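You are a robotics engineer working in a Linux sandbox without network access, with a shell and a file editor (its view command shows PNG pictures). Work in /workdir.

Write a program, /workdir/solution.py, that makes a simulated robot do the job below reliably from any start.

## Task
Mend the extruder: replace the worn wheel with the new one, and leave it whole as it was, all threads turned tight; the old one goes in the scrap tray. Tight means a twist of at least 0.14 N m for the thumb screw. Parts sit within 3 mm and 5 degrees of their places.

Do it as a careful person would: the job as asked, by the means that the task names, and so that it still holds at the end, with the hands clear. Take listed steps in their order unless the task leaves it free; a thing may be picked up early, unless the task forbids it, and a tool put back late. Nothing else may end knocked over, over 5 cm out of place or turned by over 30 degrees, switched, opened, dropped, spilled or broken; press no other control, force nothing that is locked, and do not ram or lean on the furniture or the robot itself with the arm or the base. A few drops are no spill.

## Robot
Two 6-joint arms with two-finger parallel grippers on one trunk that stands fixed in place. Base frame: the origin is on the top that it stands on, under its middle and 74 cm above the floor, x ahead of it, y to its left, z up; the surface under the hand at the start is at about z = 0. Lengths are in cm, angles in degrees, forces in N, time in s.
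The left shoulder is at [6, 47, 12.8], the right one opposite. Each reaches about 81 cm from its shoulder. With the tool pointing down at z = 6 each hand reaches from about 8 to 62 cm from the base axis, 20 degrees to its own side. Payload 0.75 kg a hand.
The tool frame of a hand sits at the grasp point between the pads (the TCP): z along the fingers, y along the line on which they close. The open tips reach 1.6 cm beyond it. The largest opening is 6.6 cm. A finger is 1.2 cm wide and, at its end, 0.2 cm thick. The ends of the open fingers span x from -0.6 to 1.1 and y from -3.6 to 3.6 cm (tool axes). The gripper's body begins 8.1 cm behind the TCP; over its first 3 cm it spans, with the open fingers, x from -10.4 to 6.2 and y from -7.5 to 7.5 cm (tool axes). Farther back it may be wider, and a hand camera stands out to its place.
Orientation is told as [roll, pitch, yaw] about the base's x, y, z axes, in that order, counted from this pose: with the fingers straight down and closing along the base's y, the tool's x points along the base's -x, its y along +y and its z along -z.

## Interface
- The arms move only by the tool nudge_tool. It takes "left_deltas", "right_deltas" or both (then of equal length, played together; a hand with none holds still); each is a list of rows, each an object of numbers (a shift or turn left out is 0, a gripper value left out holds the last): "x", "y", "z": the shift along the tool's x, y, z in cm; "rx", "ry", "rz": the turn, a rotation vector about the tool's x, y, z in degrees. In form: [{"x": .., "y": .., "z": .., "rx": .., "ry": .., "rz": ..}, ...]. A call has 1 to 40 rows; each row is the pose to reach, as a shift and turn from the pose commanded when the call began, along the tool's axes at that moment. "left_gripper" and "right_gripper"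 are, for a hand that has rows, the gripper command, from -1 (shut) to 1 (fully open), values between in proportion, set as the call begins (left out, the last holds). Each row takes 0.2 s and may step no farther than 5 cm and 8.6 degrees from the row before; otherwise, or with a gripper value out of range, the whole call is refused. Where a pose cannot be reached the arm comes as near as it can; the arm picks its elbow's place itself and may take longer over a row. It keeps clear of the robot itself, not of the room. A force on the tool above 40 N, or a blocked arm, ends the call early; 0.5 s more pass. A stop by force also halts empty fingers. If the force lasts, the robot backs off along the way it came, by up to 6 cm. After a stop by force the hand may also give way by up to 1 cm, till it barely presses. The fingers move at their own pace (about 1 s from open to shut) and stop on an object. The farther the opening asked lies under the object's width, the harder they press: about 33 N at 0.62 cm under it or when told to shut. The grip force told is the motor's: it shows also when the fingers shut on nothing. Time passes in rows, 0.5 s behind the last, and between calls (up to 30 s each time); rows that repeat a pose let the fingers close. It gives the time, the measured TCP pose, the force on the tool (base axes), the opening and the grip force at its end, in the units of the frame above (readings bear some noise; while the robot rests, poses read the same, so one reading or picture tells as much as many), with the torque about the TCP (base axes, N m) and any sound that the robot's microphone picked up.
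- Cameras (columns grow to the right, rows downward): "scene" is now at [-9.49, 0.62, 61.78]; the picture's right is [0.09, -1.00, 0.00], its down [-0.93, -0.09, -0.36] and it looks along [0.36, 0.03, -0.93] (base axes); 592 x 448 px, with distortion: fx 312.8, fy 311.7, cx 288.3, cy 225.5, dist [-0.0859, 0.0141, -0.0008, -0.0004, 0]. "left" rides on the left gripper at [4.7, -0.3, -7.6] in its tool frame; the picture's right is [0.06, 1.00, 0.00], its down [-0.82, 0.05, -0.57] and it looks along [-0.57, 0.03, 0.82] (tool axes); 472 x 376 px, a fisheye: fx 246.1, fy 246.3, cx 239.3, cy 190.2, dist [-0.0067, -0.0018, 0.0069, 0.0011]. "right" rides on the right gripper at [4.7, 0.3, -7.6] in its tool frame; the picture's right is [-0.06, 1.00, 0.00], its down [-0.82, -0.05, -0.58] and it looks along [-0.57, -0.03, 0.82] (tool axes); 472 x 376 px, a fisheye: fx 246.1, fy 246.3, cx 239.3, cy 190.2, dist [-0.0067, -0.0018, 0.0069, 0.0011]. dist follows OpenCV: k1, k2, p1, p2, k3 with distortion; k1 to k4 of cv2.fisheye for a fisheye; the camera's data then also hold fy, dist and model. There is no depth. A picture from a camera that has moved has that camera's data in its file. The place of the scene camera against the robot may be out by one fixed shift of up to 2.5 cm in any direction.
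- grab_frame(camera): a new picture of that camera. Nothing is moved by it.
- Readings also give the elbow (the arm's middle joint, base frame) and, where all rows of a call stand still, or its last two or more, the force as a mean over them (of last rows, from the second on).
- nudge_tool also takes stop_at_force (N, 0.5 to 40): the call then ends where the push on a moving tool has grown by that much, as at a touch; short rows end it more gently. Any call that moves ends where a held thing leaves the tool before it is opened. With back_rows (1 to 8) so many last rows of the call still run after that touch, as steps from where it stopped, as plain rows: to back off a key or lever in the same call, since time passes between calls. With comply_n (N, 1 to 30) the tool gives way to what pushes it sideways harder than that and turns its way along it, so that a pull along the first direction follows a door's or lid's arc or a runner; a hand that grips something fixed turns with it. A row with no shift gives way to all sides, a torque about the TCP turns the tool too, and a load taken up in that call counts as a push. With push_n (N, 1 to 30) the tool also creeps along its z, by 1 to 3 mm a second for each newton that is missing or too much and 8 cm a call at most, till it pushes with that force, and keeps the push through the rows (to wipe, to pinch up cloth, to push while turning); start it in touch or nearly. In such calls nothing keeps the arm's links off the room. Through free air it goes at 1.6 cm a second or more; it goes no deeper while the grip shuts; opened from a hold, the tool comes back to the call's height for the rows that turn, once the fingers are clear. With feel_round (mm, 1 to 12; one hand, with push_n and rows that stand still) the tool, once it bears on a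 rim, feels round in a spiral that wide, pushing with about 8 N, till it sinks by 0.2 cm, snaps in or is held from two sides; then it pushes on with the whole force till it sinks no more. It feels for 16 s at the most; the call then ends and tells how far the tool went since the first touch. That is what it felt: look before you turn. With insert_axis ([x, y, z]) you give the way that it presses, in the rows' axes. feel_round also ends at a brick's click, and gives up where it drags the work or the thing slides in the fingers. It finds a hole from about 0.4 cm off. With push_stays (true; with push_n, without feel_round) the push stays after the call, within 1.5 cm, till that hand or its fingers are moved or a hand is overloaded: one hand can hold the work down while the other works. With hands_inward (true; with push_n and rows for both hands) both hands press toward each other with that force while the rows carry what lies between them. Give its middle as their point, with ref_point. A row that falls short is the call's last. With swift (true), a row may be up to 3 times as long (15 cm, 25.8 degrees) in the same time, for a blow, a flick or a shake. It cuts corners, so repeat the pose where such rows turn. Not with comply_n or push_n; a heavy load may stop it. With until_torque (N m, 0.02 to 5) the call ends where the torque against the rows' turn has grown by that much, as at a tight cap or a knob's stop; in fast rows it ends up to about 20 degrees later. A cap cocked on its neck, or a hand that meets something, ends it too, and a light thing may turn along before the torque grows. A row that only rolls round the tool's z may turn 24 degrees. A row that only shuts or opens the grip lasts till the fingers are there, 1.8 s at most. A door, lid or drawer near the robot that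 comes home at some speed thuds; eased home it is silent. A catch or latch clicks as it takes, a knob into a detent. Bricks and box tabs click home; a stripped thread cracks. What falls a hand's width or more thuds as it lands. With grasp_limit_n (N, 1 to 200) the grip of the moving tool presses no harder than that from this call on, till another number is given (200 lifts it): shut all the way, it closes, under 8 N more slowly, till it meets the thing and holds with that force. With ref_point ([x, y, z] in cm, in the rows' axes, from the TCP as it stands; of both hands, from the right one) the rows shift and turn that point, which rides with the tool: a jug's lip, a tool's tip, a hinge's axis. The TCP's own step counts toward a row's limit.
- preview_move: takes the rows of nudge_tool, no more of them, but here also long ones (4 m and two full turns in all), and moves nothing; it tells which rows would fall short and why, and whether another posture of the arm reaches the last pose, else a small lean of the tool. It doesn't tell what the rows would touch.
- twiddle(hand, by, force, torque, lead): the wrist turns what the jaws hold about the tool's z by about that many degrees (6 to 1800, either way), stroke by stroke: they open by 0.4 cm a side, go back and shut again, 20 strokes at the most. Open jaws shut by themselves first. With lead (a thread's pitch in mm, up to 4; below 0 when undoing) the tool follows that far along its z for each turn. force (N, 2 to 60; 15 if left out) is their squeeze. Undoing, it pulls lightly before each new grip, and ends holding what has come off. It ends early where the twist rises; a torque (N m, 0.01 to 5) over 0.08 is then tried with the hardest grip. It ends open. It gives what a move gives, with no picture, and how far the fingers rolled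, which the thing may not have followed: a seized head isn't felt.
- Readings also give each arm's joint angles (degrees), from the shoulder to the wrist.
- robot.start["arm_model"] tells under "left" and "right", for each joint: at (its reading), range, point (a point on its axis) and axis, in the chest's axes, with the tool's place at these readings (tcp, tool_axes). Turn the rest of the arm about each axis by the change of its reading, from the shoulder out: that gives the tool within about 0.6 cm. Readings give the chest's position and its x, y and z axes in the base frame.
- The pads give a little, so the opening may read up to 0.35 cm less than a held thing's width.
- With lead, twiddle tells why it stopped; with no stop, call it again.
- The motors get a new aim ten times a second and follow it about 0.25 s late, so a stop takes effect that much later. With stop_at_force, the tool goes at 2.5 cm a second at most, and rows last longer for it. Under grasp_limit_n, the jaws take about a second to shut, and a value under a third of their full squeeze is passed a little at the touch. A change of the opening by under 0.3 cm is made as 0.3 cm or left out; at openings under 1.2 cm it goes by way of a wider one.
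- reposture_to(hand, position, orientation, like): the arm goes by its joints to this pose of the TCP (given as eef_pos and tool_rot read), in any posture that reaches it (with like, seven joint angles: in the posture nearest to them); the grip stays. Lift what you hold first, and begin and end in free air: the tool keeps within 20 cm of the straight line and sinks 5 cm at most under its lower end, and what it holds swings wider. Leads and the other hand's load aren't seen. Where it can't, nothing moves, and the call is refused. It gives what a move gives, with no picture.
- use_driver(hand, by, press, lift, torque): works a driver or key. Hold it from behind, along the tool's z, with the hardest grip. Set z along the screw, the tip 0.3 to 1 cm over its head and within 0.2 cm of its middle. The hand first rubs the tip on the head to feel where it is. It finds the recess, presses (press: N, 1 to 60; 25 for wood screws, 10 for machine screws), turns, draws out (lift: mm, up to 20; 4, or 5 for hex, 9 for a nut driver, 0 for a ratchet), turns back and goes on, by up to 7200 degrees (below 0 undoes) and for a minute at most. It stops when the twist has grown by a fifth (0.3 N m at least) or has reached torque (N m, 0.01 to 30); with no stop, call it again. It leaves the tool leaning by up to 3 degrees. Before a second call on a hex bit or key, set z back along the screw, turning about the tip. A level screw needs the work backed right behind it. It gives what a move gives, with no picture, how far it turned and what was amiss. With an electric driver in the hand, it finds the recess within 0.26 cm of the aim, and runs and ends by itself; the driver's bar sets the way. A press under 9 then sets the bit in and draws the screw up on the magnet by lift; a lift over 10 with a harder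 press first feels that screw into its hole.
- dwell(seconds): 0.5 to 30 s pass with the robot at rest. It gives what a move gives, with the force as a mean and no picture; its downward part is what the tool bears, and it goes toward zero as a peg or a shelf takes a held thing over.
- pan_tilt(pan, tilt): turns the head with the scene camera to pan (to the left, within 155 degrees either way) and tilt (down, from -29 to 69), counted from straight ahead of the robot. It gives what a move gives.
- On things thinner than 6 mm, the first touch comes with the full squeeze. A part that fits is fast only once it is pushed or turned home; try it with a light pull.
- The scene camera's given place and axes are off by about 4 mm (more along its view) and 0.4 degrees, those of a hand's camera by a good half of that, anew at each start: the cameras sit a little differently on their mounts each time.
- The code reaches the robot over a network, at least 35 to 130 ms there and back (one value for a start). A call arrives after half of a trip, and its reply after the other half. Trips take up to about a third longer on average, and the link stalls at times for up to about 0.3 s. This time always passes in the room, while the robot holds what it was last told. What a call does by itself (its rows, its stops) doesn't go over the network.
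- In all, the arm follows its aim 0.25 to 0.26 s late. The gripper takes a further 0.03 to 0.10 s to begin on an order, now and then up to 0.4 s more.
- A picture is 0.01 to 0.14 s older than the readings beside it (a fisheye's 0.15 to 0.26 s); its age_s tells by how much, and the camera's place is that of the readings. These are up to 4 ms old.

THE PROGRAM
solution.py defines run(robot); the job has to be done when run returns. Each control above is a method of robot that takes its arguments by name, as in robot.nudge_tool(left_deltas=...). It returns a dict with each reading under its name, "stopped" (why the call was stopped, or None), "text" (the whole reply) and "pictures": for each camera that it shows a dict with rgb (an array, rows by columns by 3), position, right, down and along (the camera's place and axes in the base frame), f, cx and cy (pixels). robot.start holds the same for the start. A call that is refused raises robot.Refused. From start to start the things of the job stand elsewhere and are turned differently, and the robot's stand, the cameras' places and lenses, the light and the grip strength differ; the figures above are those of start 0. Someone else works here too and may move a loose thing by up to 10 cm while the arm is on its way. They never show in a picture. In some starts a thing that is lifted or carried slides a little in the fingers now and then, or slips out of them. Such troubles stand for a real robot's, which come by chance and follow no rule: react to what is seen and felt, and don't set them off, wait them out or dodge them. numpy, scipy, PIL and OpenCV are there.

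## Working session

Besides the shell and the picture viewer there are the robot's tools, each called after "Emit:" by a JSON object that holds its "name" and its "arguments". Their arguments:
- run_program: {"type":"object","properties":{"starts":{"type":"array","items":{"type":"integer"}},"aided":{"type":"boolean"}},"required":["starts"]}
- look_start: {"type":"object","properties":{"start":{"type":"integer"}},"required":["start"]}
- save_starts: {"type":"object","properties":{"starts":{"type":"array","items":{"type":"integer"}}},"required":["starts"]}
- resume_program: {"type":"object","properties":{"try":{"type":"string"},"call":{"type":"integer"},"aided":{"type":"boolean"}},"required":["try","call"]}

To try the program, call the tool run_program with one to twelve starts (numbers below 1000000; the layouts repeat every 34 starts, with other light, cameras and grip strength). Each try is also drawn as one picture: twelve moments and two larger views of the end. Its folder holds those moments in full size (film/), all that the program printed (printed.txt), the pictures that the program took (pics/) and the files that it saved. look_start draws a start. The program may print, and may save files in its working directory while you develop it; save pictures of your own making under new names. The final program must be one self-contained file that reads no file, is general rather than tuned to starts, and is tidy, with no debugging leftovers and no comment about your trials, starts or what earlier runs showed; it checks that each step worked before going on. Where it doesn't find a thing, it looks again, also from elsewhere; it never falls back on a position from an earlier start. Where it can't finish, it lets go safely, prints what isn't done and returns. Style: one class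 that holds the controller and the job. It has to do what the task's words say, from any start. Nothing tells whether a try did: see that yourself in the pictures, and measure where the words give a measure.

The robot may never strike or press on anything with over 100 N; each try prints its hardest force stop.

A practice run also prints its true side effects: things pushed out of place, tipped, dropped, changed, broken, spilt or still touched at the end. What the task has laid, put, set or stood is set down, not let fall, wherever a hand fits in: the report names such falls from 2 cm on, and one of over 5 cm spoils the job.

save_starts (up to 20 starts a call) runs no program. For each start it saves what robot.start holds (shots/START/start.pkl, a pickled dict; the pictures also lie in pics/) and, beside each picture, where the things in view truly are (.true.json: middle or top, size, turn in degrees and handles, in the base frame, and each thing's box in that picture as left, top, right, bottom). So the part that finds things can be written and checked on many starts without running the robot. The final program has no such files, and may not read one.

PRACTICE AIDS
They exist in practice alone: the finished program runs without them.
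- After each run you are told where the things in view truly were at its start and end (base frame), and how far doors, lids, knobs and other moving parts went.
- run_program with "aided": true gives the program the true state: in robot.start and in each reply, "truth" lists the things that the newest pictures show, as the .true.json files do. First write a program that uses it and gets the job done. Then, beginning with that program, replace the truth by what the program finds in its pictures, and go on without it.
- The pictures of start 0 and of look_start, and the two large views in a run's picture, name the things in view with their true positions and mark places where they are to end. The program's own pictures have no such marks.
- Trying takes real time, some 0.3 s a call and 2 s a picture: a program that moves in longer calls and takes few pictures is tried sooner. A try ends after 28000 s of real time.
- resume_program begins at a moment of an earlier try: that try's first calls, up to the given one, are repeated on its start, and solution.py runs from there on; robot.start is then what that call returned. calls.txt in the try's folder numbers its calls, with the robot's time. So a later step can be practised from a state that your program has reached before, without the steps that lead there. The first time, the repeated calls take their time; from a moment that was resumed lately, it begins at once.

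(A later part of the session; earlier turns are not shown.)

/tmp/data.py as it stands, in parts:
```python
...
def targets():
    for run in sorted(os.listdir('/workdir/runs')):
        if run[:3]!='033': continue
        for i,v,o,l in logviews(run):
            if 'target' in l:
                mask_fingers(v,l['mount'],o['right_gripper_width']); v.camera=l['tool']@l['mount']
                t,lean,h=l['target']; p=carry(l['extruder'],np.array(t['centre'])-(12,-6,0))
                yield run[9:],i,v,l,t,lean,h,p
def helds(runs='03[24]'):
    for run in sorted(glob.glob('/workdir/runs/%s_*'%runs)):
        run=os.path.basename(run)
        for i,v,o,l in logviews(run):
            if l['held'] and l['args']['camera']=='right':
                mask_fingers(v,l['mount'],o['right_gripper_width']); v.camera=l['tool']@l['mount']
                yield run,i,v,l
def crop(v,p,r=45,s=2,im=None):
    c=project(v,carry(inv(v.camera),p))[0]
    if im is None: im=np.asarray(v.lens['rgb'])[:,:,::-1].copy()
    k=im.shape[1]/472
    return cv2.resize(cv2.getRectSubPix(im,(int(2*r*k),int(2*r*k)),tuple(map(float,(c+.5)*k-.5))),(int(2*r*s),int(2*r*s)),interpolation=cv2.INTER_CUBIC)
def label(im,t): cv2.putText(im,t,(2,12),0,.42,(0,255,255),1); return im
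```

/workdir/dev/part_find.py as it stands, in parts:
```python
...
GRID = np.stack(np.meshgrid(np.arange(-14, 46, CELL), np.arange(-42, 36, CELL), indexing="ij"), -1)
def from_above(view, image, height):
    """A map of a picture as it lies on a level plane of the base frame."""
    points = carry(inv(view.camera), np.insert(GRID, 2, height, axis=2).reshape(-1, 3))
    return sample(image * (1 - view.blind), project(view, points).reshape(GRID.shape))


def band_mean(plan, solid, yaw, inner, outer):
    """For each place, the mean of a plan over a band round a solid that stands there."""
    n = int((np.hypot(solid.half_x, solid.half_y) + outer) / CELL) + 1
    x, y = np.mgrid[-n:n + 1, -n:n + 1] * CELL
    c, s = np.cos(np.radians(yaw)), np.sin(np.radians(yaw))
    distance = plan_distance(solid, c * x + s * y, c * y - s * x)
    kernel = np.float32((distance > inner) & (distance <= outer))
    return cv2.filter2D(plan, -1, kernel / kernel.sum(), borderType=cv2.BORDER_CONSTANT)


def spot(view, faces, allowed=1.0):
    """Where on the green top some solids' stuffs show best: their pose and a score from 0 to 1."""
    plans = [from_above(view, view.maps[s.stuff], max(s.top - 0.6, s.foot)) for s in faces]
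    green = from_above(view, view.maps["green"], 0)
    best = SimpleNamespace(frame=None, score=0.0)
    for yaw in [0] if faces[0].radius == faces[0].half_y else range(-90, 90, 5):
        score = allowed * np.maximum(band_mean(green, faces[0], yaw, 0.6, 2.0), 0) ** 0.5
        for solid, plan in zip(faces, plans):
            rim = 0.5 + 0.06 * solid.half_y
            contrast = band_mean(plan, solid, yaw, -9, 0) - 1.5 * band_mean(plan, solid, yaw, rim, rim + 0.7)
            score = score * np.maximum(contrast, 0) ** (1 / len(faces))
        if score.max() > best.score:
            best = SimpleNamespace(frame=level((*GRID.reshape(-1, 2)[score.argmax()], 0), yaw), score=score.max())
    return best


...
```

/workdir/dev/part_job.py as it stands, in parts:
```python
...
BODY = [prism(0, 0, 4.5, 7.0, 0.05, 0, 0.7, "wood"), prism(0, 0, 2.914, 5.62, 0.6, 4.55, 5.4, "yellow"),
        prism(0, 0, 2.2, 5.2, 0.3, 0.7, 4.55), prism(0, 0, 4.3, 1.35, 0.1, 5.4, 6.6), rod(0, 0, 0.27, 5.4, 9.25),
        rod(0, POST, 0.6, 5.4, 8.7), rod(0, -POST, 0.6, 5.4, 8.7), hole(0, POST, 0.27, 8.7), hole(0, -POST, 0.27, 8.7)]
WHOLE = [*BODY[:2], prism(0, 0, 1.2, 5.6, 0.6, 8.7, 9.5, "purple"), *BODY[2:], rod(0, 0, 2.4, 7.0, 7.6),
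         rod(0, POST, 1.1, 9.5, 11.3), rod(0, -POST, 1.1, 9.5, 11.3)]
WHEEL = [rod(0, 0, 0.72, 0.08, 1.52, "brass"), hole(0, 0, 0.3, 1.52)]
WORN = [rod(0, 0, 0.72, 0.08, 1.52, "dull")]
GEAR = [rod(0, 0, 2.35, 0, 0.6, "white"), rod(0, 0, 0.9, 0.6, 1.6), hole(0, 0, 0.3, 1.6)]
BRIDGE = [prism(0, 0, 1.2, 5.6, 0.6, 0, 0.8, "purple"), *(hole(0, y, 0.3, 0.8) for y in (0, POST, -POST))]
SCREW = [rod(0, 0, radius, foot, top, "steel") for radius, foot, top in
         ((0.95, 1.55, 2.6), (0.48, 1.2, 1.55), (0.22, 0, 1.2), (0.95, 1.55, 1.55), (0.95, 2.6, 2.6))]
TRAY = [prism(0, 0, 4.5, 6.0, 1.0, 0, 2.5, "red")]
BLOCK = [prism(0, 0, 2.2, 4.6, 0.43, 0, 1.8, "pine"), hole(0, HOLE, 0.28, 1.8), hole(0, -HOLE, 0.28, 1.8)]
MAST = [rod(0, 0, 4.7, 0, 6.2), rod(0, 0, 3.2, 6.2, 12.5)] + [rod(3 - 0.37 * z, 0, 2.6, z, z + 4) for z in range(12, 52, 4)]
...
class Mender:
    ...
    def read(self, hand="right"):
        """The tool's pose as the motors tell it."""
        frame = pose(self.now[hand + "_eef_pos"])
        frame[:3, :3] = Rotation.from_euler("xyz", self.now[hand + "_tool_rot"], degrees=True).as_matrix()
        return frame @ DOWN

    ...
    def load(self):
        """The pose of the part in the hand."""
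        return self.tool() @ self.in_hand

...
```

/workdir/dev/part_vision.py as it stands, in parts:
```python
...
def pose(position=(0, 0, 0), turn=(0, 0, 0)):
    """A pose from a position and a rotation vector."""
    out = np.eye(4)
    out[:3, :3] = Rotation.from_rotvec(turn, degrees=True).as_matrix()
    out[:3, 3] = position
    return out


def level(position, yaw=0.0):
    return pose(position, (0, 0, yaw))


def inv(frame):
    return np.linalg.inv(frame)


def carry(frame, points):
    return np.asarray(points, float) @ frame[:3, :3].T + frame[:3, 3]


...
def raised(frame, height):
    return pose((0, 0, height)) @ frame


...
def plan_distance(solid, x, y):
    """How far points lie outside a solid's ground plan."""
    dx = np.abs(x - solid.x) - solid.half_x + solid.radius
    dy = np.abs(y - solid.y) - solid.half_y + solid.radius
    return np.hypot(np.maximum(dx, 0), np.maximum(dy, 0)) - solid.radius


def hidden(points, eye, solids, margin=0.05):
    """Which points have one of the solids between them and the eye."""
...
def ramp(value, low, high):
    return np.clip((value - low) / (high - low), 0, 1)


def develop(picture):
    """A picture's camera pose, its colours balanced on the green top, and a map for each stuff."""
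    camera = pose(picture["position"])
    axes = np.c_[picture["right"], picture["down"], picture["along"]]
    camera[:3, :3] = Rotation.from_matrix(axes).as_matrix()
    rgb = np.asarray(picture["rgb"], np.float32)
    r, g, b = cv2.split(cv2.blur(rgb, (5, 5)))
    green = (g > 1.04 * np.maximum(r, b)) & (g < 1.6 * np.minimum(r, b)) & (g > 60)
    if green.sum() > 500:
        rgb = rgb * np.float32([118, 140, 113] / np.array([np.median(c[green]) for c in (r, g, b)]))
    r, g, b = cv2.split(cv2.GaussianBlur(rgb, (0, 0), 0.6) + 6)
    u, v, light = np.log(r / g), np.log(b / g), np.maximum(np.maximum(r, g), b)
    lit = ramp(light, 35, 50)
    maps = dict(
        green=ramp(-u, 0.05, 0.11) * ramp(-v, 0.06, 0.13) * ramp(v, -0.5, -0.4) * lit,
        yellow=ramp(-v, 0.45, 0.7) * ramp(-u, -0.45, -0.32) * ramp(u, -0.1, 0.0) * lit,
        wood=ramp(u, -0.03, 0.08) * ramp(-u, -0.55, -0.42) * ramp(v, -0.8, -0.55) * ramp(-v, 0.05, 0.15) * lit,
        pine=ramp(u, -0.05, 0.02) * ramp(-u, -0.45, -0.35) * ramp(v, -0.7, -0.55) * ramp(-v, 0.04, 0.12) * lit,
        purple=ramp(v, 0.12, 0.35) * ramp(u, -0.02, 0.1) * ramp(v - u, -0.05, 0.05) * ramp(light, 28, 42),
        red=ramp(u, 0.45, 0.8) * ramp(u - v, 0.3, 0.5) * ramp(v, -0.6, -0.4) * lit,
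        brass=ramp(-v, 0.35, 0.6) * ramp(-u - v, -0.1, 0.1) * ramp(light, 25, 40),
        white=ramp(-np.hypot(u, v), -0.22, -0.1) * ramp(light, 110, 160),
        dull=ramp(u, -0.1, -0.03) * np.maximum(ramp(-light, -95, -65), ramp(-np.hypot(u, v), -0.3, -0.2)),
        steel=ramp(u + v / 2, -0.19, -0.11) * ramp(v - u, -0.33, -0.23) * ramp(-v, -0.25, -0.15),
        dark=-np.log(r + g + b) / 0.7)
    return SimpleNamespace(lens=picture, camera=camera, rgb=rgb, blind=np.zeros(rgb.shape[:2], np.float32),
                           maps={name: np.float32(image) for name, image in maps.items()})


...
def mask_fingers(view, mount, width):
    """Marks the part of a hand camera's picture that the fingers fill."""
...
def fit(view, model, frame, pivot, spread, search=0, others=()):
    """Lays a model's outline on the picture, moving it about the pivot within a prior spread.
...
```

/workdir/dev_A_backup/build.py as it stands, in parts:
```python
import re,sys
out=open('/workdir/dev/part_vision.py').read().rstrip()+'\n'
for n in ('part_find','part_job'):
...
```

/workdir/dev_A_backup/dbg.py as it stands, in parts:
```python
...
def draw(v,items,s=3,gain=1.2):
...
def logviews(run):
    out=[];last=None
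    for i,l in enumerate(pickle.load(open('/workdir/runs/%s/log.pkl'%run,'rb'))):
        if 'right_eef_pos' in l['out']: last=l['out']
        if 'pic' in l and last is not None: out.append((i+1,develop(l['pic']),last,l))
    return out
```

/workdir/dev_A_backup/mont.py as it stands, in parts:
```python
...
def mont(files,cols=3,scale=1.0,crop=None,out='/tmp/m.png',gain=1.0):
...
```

```bash
cd /workdir; cat > /tmp/b.py <<'E'
from data import *
import collections
M={'right screw':SCREW,'left screw':SCREW,'new wheel':WHEEL,'gear':GEAR,'bridge':BRIDGE,'new wheel2':WHEEL[1:],'gear2':GEAR[2:],'right screw2':SCREW[-1:],'left screw2':SCREW[-1:],'bridge2':BRIDGE[-1:]}
R=collections.defaultdict(list)
for run,i,v,l in helds():
  F=l['tool']@l['in_hand']
  if F[2,3]<2 or l['held']=='worn wheel' or run=='034_start9' and 'right' in l['held'] and i>420: continue
  for name in (l['held'],l['held']+'2'):
    loc=inv(v.camera)
    r=[]
    for pre in (0,0.7):
        fs=[]
        for d in (0,0.3,0.6,0.9):
            G=raised(F,pre-d)
            fs.append(fit(v,M[name],loc@G,loc@level(G[:3,3]),(0.1,0.1,0.15,0,0,0)))
        f=max(fs,key=lambda f:f.share)
        r+=[F[2,3]-(v.camera@f.frame)[2,3],f.share]
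    k=name.split()[-1]+(' over block' if F[1,3]<-16 else '')
    R[k].append(r)
    if (abs(r[0])>0.25 or abs(r[2])>0.25) and 'bridge2' not in name: print(run,i,name,np.array(r))
for k,r in R.items(): print(k,len(r),np.percentile(r,5,axis=0),np.median(r,0),np.percentile(r,95,axis=0))
E
python3 /tmp/b.py | tail -50
```

```text
034_start16 83 right screw [-0.09  0.55 -0.26  0.71]
034_start16 83 right screw2 [-0.06  0.62 -0.26  0.93]
034_start16 87 right screw2 [-0.05  0.53 -0.26  0.93]
034_start16 297 new wheel2 [ 0.84  0.38 -0.75  0.31]
034_start16 300 new wheel [-0.04  0.29 -0.25  0.29]
034_start16 300 new wheel2 [ 0.84  0.38 -0.73  0.25]
034_start16 352 gear2 [-0.02  0.75 -0.29  0.94]
034_start26 86 right screw [0.38 0.71 0.16 0.58]
034_start26 201 left screw [ 0.31  0.61 -0.08  0.65]
034_start26 204 left screw [ 0.33  0.67 -0.09  0.61]
034_start26 324 new wheel [ 0.64  0.17 -0.74  0.27]
034_start26 324 new wheel2 [ 0.86  0.31 -0.73  0.25]
034_start26 327 new wheel [ 0.63  0.17 -0.07  0.19]
034_start26 327 new wheel2 [ 0.87  0.44 -0.73  0.25]
034_start26 371 gear2 [-0.02  1.   -0.26  1.  ]
034_start26 374 gear2 [-0.02  1.   -0.27  1.  ]
034_start26 463 left screw [0.25 0.68 0.2  0.71]
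034_start26 463 left screw2 [0.27 0.5  0.21 0.5 ]
034_start27 82 right screw [ 0.32  0.67 -0.07  0.67]
034_start27 274 new wheel2 [-0.03  0.5  -0.26  0.5 ]
034_start27 322 gear2 [-0.03  1.   -0.26  1.  ]
034_start27 387 right screw [0.31 0.71 0.19 0.64]
034_start3 86 right screw [0.34 0.73 0.16 0.64]
034_start3 170 left screw [ 0.32  0.64 -0.07  0.58]
034_start3 322 gear2 [-0.01  0.88 -0.26  0.88]
034_start3 325 gear2 [-0.01  0.75 -0.26  0.88]
034_start33 483 new wheel [-0.03  0.27 -0.71  0.28]
034_start33 483 new wheel2 [-0.02  0.38 -0.71  0.44]
034_start33 486 new wheel [0.28 0.5  0.18 0.5 ]
034_start33 486 new wheel2 [ 0.59  0.69 -0.4   0.69]
034_start6 315 new wheel [ 0.88  0.23 -0.56  0.21]
034_start6 315 new wheel2 [ 0.87  0.38 -0.72  0.31]
034_start9 290 new wheel [-0.04  0.3  -0.26  0.3 ]
034_start9 290 new wheel2 [-0.03  0.25 -0.73  0.25]
034_start9 293 new wheel [-0.03  0.15 -0.74  0.15]
034_start9 293 new wheel2 [-0.03  0.25 -0.74  0.25]
034_start9 412 right screw [0.83 0.79 0.11 0.26]
034_start9 412 right screw2 [0.83 0.88 0.34 0.24]
034_start9 416 right screw [ 0.82  0.86 -0.14  0.18]
034_start9 416 right screw2 [0.87 0.88 0.32 0.19]
screw over block 58 [-0.08  0.42 -0.26  0.4 ] [ 0.03  0.61 -0.07  0.65] [0.32 0.72 0.16 0.73]
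screw2 over block 58 [-0.07  0.49 -0.26  0.59] [-0.    0.74 -0.07  0.81] [0.2  0.88 0.16 1.  ]
wheel 22 [-0.05  0.17 -0.74  0.19] [-0.03  0.25 -0.19  0.26] [ 0.87  0.59 -0.06  0.63]
wheel2 22 [-0.05  0.25 -0.76  0.25] [-0.02  0.38 -0.71  0.31] [ 0.87  0.87 -0.04  0.87]
gear 21 [-0.13  0.45 -0.17  0.44] [-0.05  0.48 -0.08  0.5 ] [0.01 0.57 0.03 0.61]
gear2 21 [-0.02  0.56 -0.28  0.62] [-0.01  0.81 -0.26  0.94] [ 0.05  1.   -0.22  1.  ]
bridge 20 [-0.11  0.66 -0.12  0.67] [-0.04  0.87 -0.05  0.87] [0.03 0.91 0.01 0.91]
bridge2 20 [ 0.    0.12 -0.7   0.12] [ 0.33  0.38 -0.08  0.31] [0.91 0.88 0.23 0.75]
screw 42 [-0.02  0.58 -0.18  0.49] [0.05 0.71 0.02 0.71] [0.31 0.79 0.19 0.76]
screw2 42 [-0.06  0.53 -0.24  0.44] [ 0.    0.74 -0.05  0.78] [0.26 0.93 0.2  0.93]
```

```bash
cd /workdir; cat > /tmp/a.py <<'E'
from data import *
ims=[]
for run,i,v,l in helds():
    if l['held']!='new wheel': continue
    F=l['tool']@l['in_hand']; p=carry(F,(0,0,1))
    ims.append(label(crop(v,p,40,2.5,draw(v,[(WHEEL,inv(v.camera)@F)],3,1.3)),run[9:]+' %d z%.0f'%(i,F[2,3])))
print(len(ims)); mont(ims,9,1)
E
python3 /tmp/a.py
```

```text
33
```

View /tmp/m.png

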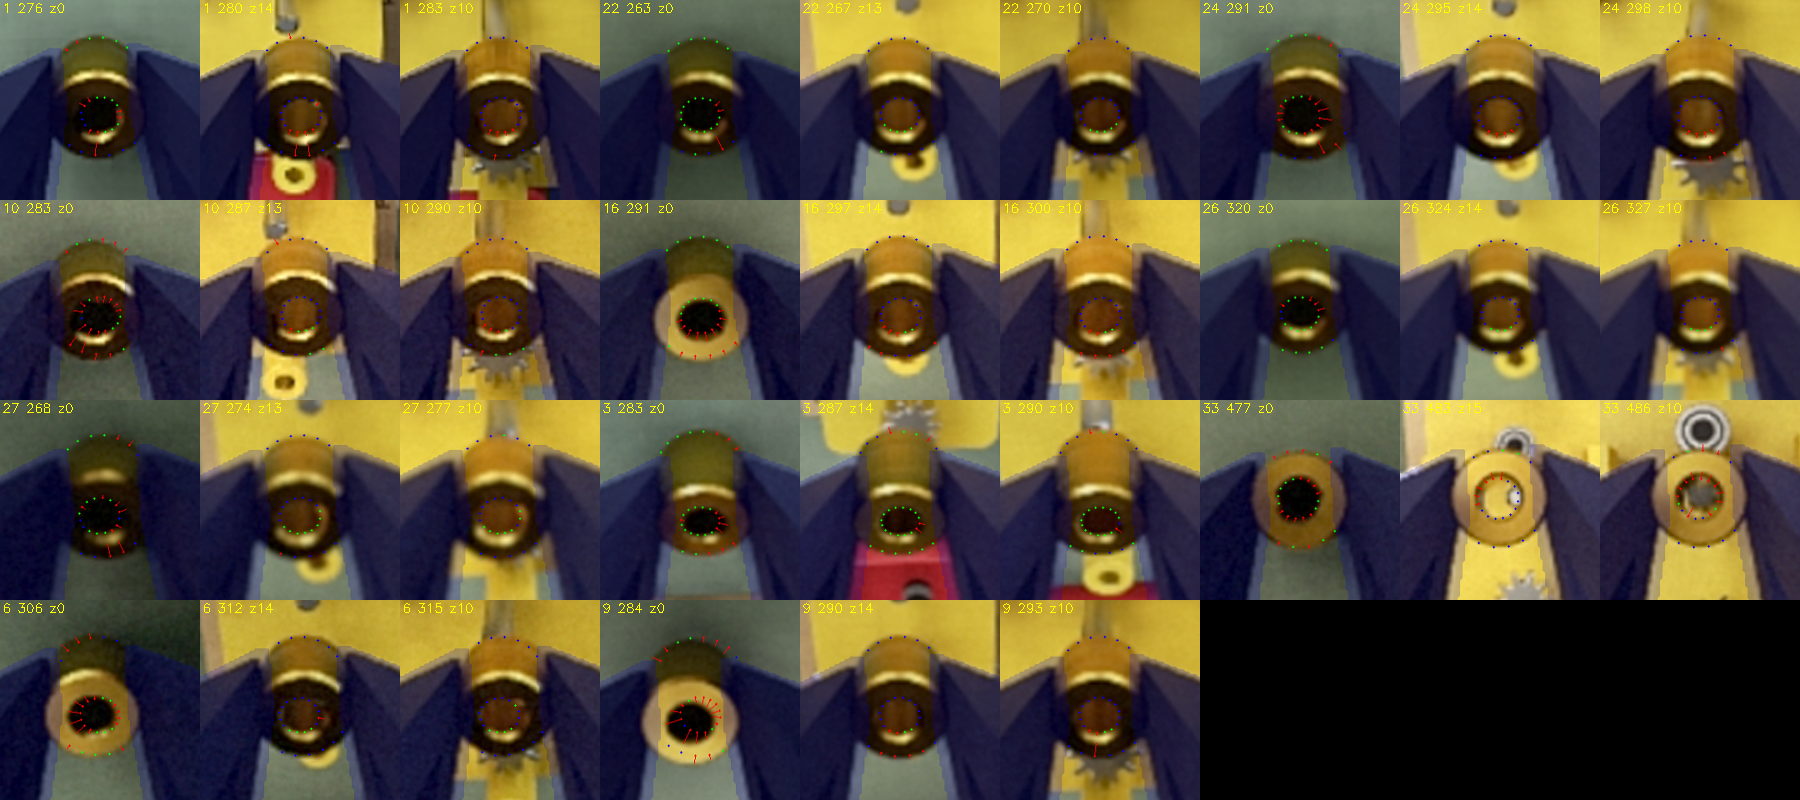

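```bash
cd /workdir; cat > /tmp/b.py <<'E'
from data import *
import collections
M={'right screw':SCREW,'left screw':SCREW,'new wheel':[rod(0,0,0.72,0.08,1.52,'dark')],'gear':GEAR,'bridge':BRIDGE}
R=collections.defaultdict(list)
for run,i,v,l in helds():
    F=l['tool']@l['in_hand']
    if F[2,3]<2 or l['held']=='worn wheel' or run=='034_start9' and 'right' in l['held'] and i>420: continue
    name=l['held']; loc=inv(v.camera)
    r=[]
    for pre in (0,0.4,0.8):
        G=raised(F,pre)
        f=fit(v,M[name],loc@G,loc@level(G[:3,3]),(0,0.1,0.6,0,0,0),20)
        r+=[F[2,3]-(v.camera@f.frame)[2,3],f.share]
    k=name.split()[-1]+(' over block' if F[1,3]<-16 else '')
    R[k].append(r)
    if np.abs(r[::2]).max()>0.25: print(run,i,name,np.array(r))
for k,r in R.items(): print(k,len(r),np.percentile(r,5,axis=0),np.median(r,0),np.percentile(r,95,axis=0))
E
sed -i 's/(0,0.1,0.6,0,0,0)/(0.1,0,0.6,0,0,0)/' /tmp/b.py; python3 /tmp/b.py | tail -50
```

```text
034_start10 290 new wheel [-0.08  0.5  -0.8   0.09 -1.58  0.4 ]
034_start26 466 left screw [0.26 0.63 0.25 0.63 0.25 0.61]
034_start3 287 new wheel [-0.04  0.38 -0.04  0.5  -1.56  0.33]
034_start33 483 new wheel [-0.04  0.44 -0.14  0.44 -0.33  0.4 ]
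034_start33 486 new wheel [-0.02  0.44 -0.25  0.62 -0.48  0.3 ]
034_start9 412 right screw [0.79 0.79 0.79 0.79 0.79 0.79]
034_start9 416 right screw [0.84 0.88 0.83 0.88 0.83 0.88]
screw over block 58 [-0.08  0.33 -0.08  0.32 -0.08  0.33] [0.04 0.55 0.04 0.55 0.03 0.55] [0.11 0.61 0.1  0.61 0.1  0.61]
wheel 22 [-0.11  0.44 -0.25  0.45 -1.5   0.34] [-0.08  0.64 -0.09  0.64 -0.09  0.64] [-0.02  1.   -0.02  1.   -0.03  1.  ]
gear 21 [-0.06  0.34 -0.06  0.34 -0.06  0.32] [-0.    0.47 -0.01  0.46 -0.01  0.45] [0.18 0.58 0.18 0.58 0.18 0.58]
bridge 20 [-0.11  0.66 -0.11  0.66 -0.11  0.66] [-0.04  0.86 -0.04  0.86 -0.04  0.86] [0.03 0.91 0.03 0.91 0.03 0.91]
screw 42 [-0.06  0.55 -0.07  0.53 -0.07  0.53] [0.06 0.68 0.06 0.68 0.06 0.7 ] [0.26 0.81 0.25 0.79 0.25 0.81]
```

```bash
cd /workdir; cat > /tmp/c.py <<'E'
from data import *
import collections
TH={'tray':TRAY,'screw block':BLOCK,'bridge':BRIDGE,'gear':GEAR,'worn wheel':WORN,'new wheel':WHEEL,'right screw':SCREW,'left screw':SCREW,'extruder':BODY}
def insight(v,fr,margin):
    points=np.insert(GRID,2,0.5,axis=2)[::2,::2]
    cov=sum(hidden(carry(inv(F),points.reshape(-1,3)),carry(inv(F),v.camera[:3,3]),m,margin) for m,F in fr)
    return cv2.resize(np.float32(cov==0).reshape(points.shape[:2]),GRID.shape[1::-1])
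for run in sorted(glob.glob('runs/03[24]_*')):
    run=run[5:]; room=None; best=collections.defaultdict(list); tray=[]
    for i,v,o,l in logviews(run):
        if l['extruder'] is None: continue
        fr=[(TH[k],F) for k,(F,t) in l['frames'].items() if F is not None]+[(MAST,np.eye(4))]
        if l['args']['camera']=='scene':
            v.camera=pose(l['head_shift'])@v.camera
            if room is None: hv=v; room=0
            continue
        if room is None: continue
        if np.isscalar(room):
            s=(from_above(hv,hv.maps['green'],0)<0.3)&(insight(hv,fr,1.5)>.5); s=cv2.morphologyEx(np.uint8(s),cv2.MORPH_OPEN,np.ones((13,13))); room=cv2.distanceTransform(1-s,cv2.DIST_L2,5)*CELL
            for n,m in (('steel',SCREW),('dull',WORN)):
                f=spot(hv,m[:1],insight(hv,fr,.2)*(room>1.5)); best[n+'H'].append((f.score,i))
        if l['tool'][2,3]<14.5: continue
        mask_fingers(v,l['mount'],o['right_gripper_width']); v.camera=l['tool']@l['mount']
        T=l['frames']['tray'][0]
        x,y=carry(inv(T),np.insert(GRID,2,0,axis=2)).transpose(2,0,1)[:2]; inside=plan_distance(TRAY[0],x,y)<-1.2
        if np.linalg.norm(l['tool'][:2,3]-T[:2,3])<17 and not l['held']:
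            seen=from_above(v,np.ones_like(v.blind),1.2)
            if seen[inside].min()>.5: tray.append('%.2f%s'%(band_mean(1-from_above(v,v.maps['red'],1.2),WORN[0],0,-9,0)[inside].max(),'*'*int(l['frames']['worn wheel'][0][1,3]>5)))
        if l['held'] or i%2: continue
        al=insight(v,fr,.2)*(room>1.5)
        for n,m in (('steel',SCREW),('dull',WORN)):
            f=spot(v,m[:1],al); best[n].append((f.score,i,f.frame[:2,3].round() if f.score else 0))
    print(run,*['%s %.2f@%s'%(k,max(b,key=lambda t:t[0])[0],max(b,key=lambda t:t[0])[1:]) for k,b in best.items()]); print('   tray',*tray)
E
python3 /tmp/c.py
```

```text
Traceback (most recent call last):
  File "/tmp/c.py", line 28, in <module>
    if seen[inside].min()>.5: tray.append('%.2f%s'%(band_mean(1-from_above(v,v.maps['red'],1.2),WORN[0],0,-9,0)[inside].max(),'*'*int(l['frames']['worn wheel'][0][1,3]>5)))
       ~~~~~~~~~~~~~~~~^^
ValueError: zero-size array to reduction operation minimum which has no identity
```

```bash
cd /workdir; sed -i 's/inside=plan_distance(TRAY\[0\],x,y)<-1.2/inside=(abs(x)<3.3)\&(abs(y)<4.8)/' /tmp/c.py; python3 /tmp/c.py
```

```text
032_start1 steelH 0.49@(21,) dullH 0.55@(21,) steel 0.53@(204, array([10., 35.])) dull 0.45@(424, array([-0., -5.]))
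   tray
032_start22 steelH 0.37@(23,) dullH 0.51@(23,) steel 0.54@(548, array([10., 35.])) dull 0.44@(442, array([ 1., -5.]))
   tray 0.12 0.00 0.91*
032_start24 steelH 0.57@(23,) dullH 0.53@(23,) steel 0.55@(98, array([ 9., 35.])) dull 0.43@(266, array([-10.,  -9.]))
   tray 0.00 0.00 0.95*
032_start33 steelH 0.53@(21,) dullH 0.59@(21,) steel 0.48@(184, array([ 6., 35.])) dull 0.49@(184, array([  5., -12.]))
   tray 0.61 0.00
034_start10 steelH 0.62@(23,) dullH 0.48@(23,) steel 0.52@(240, array([ 9., 35.])) dull 0.48@(188, array([ 21., -10.]))
   tray 0.00 0.00 0.93*
034_start16 steelH 0.62@(23,) dullH 0.54@(23,) steel 0.57@(274, array([ 24., -13.])) dull 0.48@(274, array([ 24., -13.]))
   tray 0.00 0.00 0.93*
034_start26 steelH 0.57@(23,) dullH 0.58@(23,) steel 0.47@(68, array([ 9., 35.])) dull 0.54@(218, array([  6., -12.]))
   tray 0.08 0.00 0.00 0.00 0.94* 0.91*
034_start27 steelH 0.36@(23,) dullH 0.49@(23,) steel 0.61@(252, array([ 31., -10.])) dull 0.59@(252, array([ 32., -11.]))
   tray 0.00 0.00
034_start3 steelH 0.55@(21,) dullH 0.55@(21,) steel 0.56@(106, array([ 8., 35.])) dull 0.44@(342, array([7., 8.]))
   tray 0.04 0.07 0.93*
034_start33 steelH 0.53@(21,) dullH 0.61@(21,) steel 0.52@(72, array([ 7., 35.])) dull 0.42@(538, array([15., 11.]))
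   tray 0.83 0.17 0.00
034_start6 steelH 0.47@(23,) dullH 0.62@(23,) steel 0.55@(126, array([ 8., 35.])) dull 0.45@(72, array([40.,  2.]))
   tray 0.00 0.00
034_start9 steelH 0.42@(21,) dullH 0.57@(21,) steel 0.88@(554, array([ 12., -25.])) dull 0.75@(554, array([ 13., -25.]))
   tray 0.16 0.00 0.01
```

```bash
cd /workdir; python3 - <<'E'
p='dev/part_vision.py'; t=open(p).read()
t=t.replace('dull=ramp(u, -0.1, -0.03) * np.maximum(ramp(-light, -95, -65), ramp(-np.hypot(u, v), -0.3, -0.2)),','dull=ramp(u, -0.1, -0.03) * ramp(-u, -0.8, -0.6) * ramp(-light, -190, -150),')
open(p,'w').write(t)
p='dev/part_find.py'; t=open(p).read()
t=t.replace('borderType=cv2.BORDER_CONSTANT','borderType=cv2.BORDER_REPLICATE').replace('- 1.5 * band_mean','- 2.5 * band_mean')
t=t.replace('def spot(view, faces, allowed=1.0):','def spot(view, faces, allowed=1.0, floor="green"):').replace('green = from_above(view, view.maps["green"], 0)','bare = from_above(view, view.maps[floor], 0)').replace('band_mean(green,','band_mean(bare,').replace('Where on the green top some','Where on the green top, or on another floor, some')
open(p,'w').write(t)
p='/tmp/c.py'; t=open(p).read()
t=t.replace("band_mean(1-from_above(v,v.maps['red'],1.2),WORN[0],0,-9,0)[inside].max()","spot(v,WORN,inside,'red').score")
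open(p,'w').write(t)
E
python3 /tmp/c.py; cat > /tmp/a.py <<'E'
from data import *
import collections
P={'thumb screw':SCREW,'new wheel':WHEEL,'worn wheel':WORN,'reduction gear':GEAR}
R=collections.defaultdict(list)
for run,i,v,l,t,lean,h,p in targets():
    if h==16: R[t['name']].append(spot(v,P[t['name']][:1],np.linalg.norm(GRID-p[:2],axis=2)<2).score)
for k,r in R.items(): print(k,np.array(r))
for run in sorted(os.listdir('runs')):
    if run[:3] not in('033','034'): continue
    f=sorted(glob.glob(f'runs/{run}/pics/*_scene.png'))[1]
    d=json.load(open(f[:-3]+'json')); d['rgb']=cv2.imread(f)[:,:,::-1]; v=develop(d)
    e=spot(v,WHOLE[:3]); st=inv(v.camera)@e.frame; E=v.camera@fit(v,WHOLE,st,st,(1,1,1,0,0,4),6).frame
    v.camera=pose(np.array([12,-6,0])-E[:3,3])@v.camera
    print(run[9:],'E%.2f B%.2f T%.2f W%.2f'%(e.score,spot(v,BLOCK[:1]).score,spot(v,TRAY).score,spot(v,WHEEL[:1]).score),end='; ')
E
python3 /tmp/a.py
```

```text
032_start1 steelH 0.46@(21,) dullH 0.21@(21,) steel 0.30@(424, array([ 1., -6.])) dull 0.33@(424, array([ 0., -5.]))
   tray
032_start22 steelH 0.36@(23,) dullH 0.36@(23,) steel 0.30@(442, array([ 1., -5.])) dull 0.42@(300, array([ 16., -28.]))
   tray 0.00 0.00 0.86*
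032_start24 steelH 0.52@(23,) dullH 0.35@(23,) steel 0.32@(388, array([ -7., -32.])) dull 0.42@(266, array([ 23., -16.]))
   tray 0.00 0.00 0.91*
032_start33 steelH 0.51@(21,) dullH 0.31@(21,) steel 0.27@(184, array([  5., -12.])) dull 0.51@(184, array([ -1., -13.]))
   tray 0.13 0.00
034_start10 steelH 0.56@(23,) dullH 0.31@(23,) steel 0.39@(70, array([44.,  0.])) dull 0.59@(188, array([ 22., -10.]))
   tray 0.00 0.00 0.89*
034_start16 steelH 0.58@(23,) dullH 0.30@(23,) steel 0.51@(274, array([ 24., -13.])) dull 0.45@(322, array([-10.,  -6.]))
   tray 0.00 0.00 0.93*
034_start26 steelH 0.52@(23,) dullH 0.32@(23,) steel 0.28@(104, array([23., 36.])) dull 0.64@(218, array([22.,  0.]))
   tray 0.00 0.00 0.00 0.00 0.94* 0.93*
034_start27 steelH 0.30@(23,) dullH 0.34@(23,) steel 0.58@(252, array([ 31., -10.])) dull 0.36@(424, array([ 1., -6.]))
   tray 0.00 0.00
034_start3 steelH 0.52@(21,) dullH 0.36@(21,) steel 0.26@(310, array([ -3., -22.])) dull 0.29@(342, array([33., -7.]))
   tray 0.00 0.00 0.91*
034_start33 steelH 0.50@(21,) dullH 0.35@(21,) steel 0.41@(552, array([14.,  4.])) dull 0.52@(460, array([  1., -14.]))
   tray 0.14 0.00 0.00
034_start6 steelH 0.44@(23,) dullH 0.35@(23,) steel 0.33@(70, array([44.,  1.])) dull 0.38@(126, array([18., -9.]))
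   tray 0.00 0.00
034_start9 steelH 0.40@(21,) dullH 0.28@(21,) steel 0.86@(554, array([ 12., -25.])) dull 0.59@(554, array([ 13., -25.]))
   tray 0.00 0.00 0.00
new wheel [0.84 0.99 0.95 1.   1.   0.9  0.  ]
thumb screw [0.76 0.77 0.85 0.6  0.23 0.96 0.81 0.9  0.68 0.58 0.72 0.8  0.74 0.75]
worn wheel [0.88 0.67 0.62]
reduction gear [0.98]
10 E0.41 B0.80 T0.84 W0.89; 13 E0.42 B0.84 T0.81 W0.92; 16 E0.40 B0.70 T0.84 W0.59; 17 E0.35 B0.87 T0.83 W0.74; 19 E0.39 B0.88 T0.86 W0.95; 2 E0.39 B0.88 T0.85 W0.70; 21 E0.42 B0.85 T0.81 W0.84; 26 E0.44 B0.85 T0.84 W0.81; 4 E0.44 B0.89 T0.83 W0.84; 5 E0.43 B0.84 T0.83 W0.92; 8 E0.44 B0.88 T0.84 W0.93; 9 E0.42 B0.86 T0.85 W0.97; 10 E0.40 B0.80 T0.83 W0.91; 16 E0.39 B0.70 T0.84 W0.63; 26 E0.43 B0.89 T0.84 W0.80; 27 E0.37 B0.88 T0.83 W0.95; 3 E0.42 B0.89 T0.83 W0.43; 33 E0.41 B0.84 T0.81 W0.92; 6 E0.43 B0.90 T0.87 W0.59; 9 E0.40 B0.85 T0.85 W0.97; 
```

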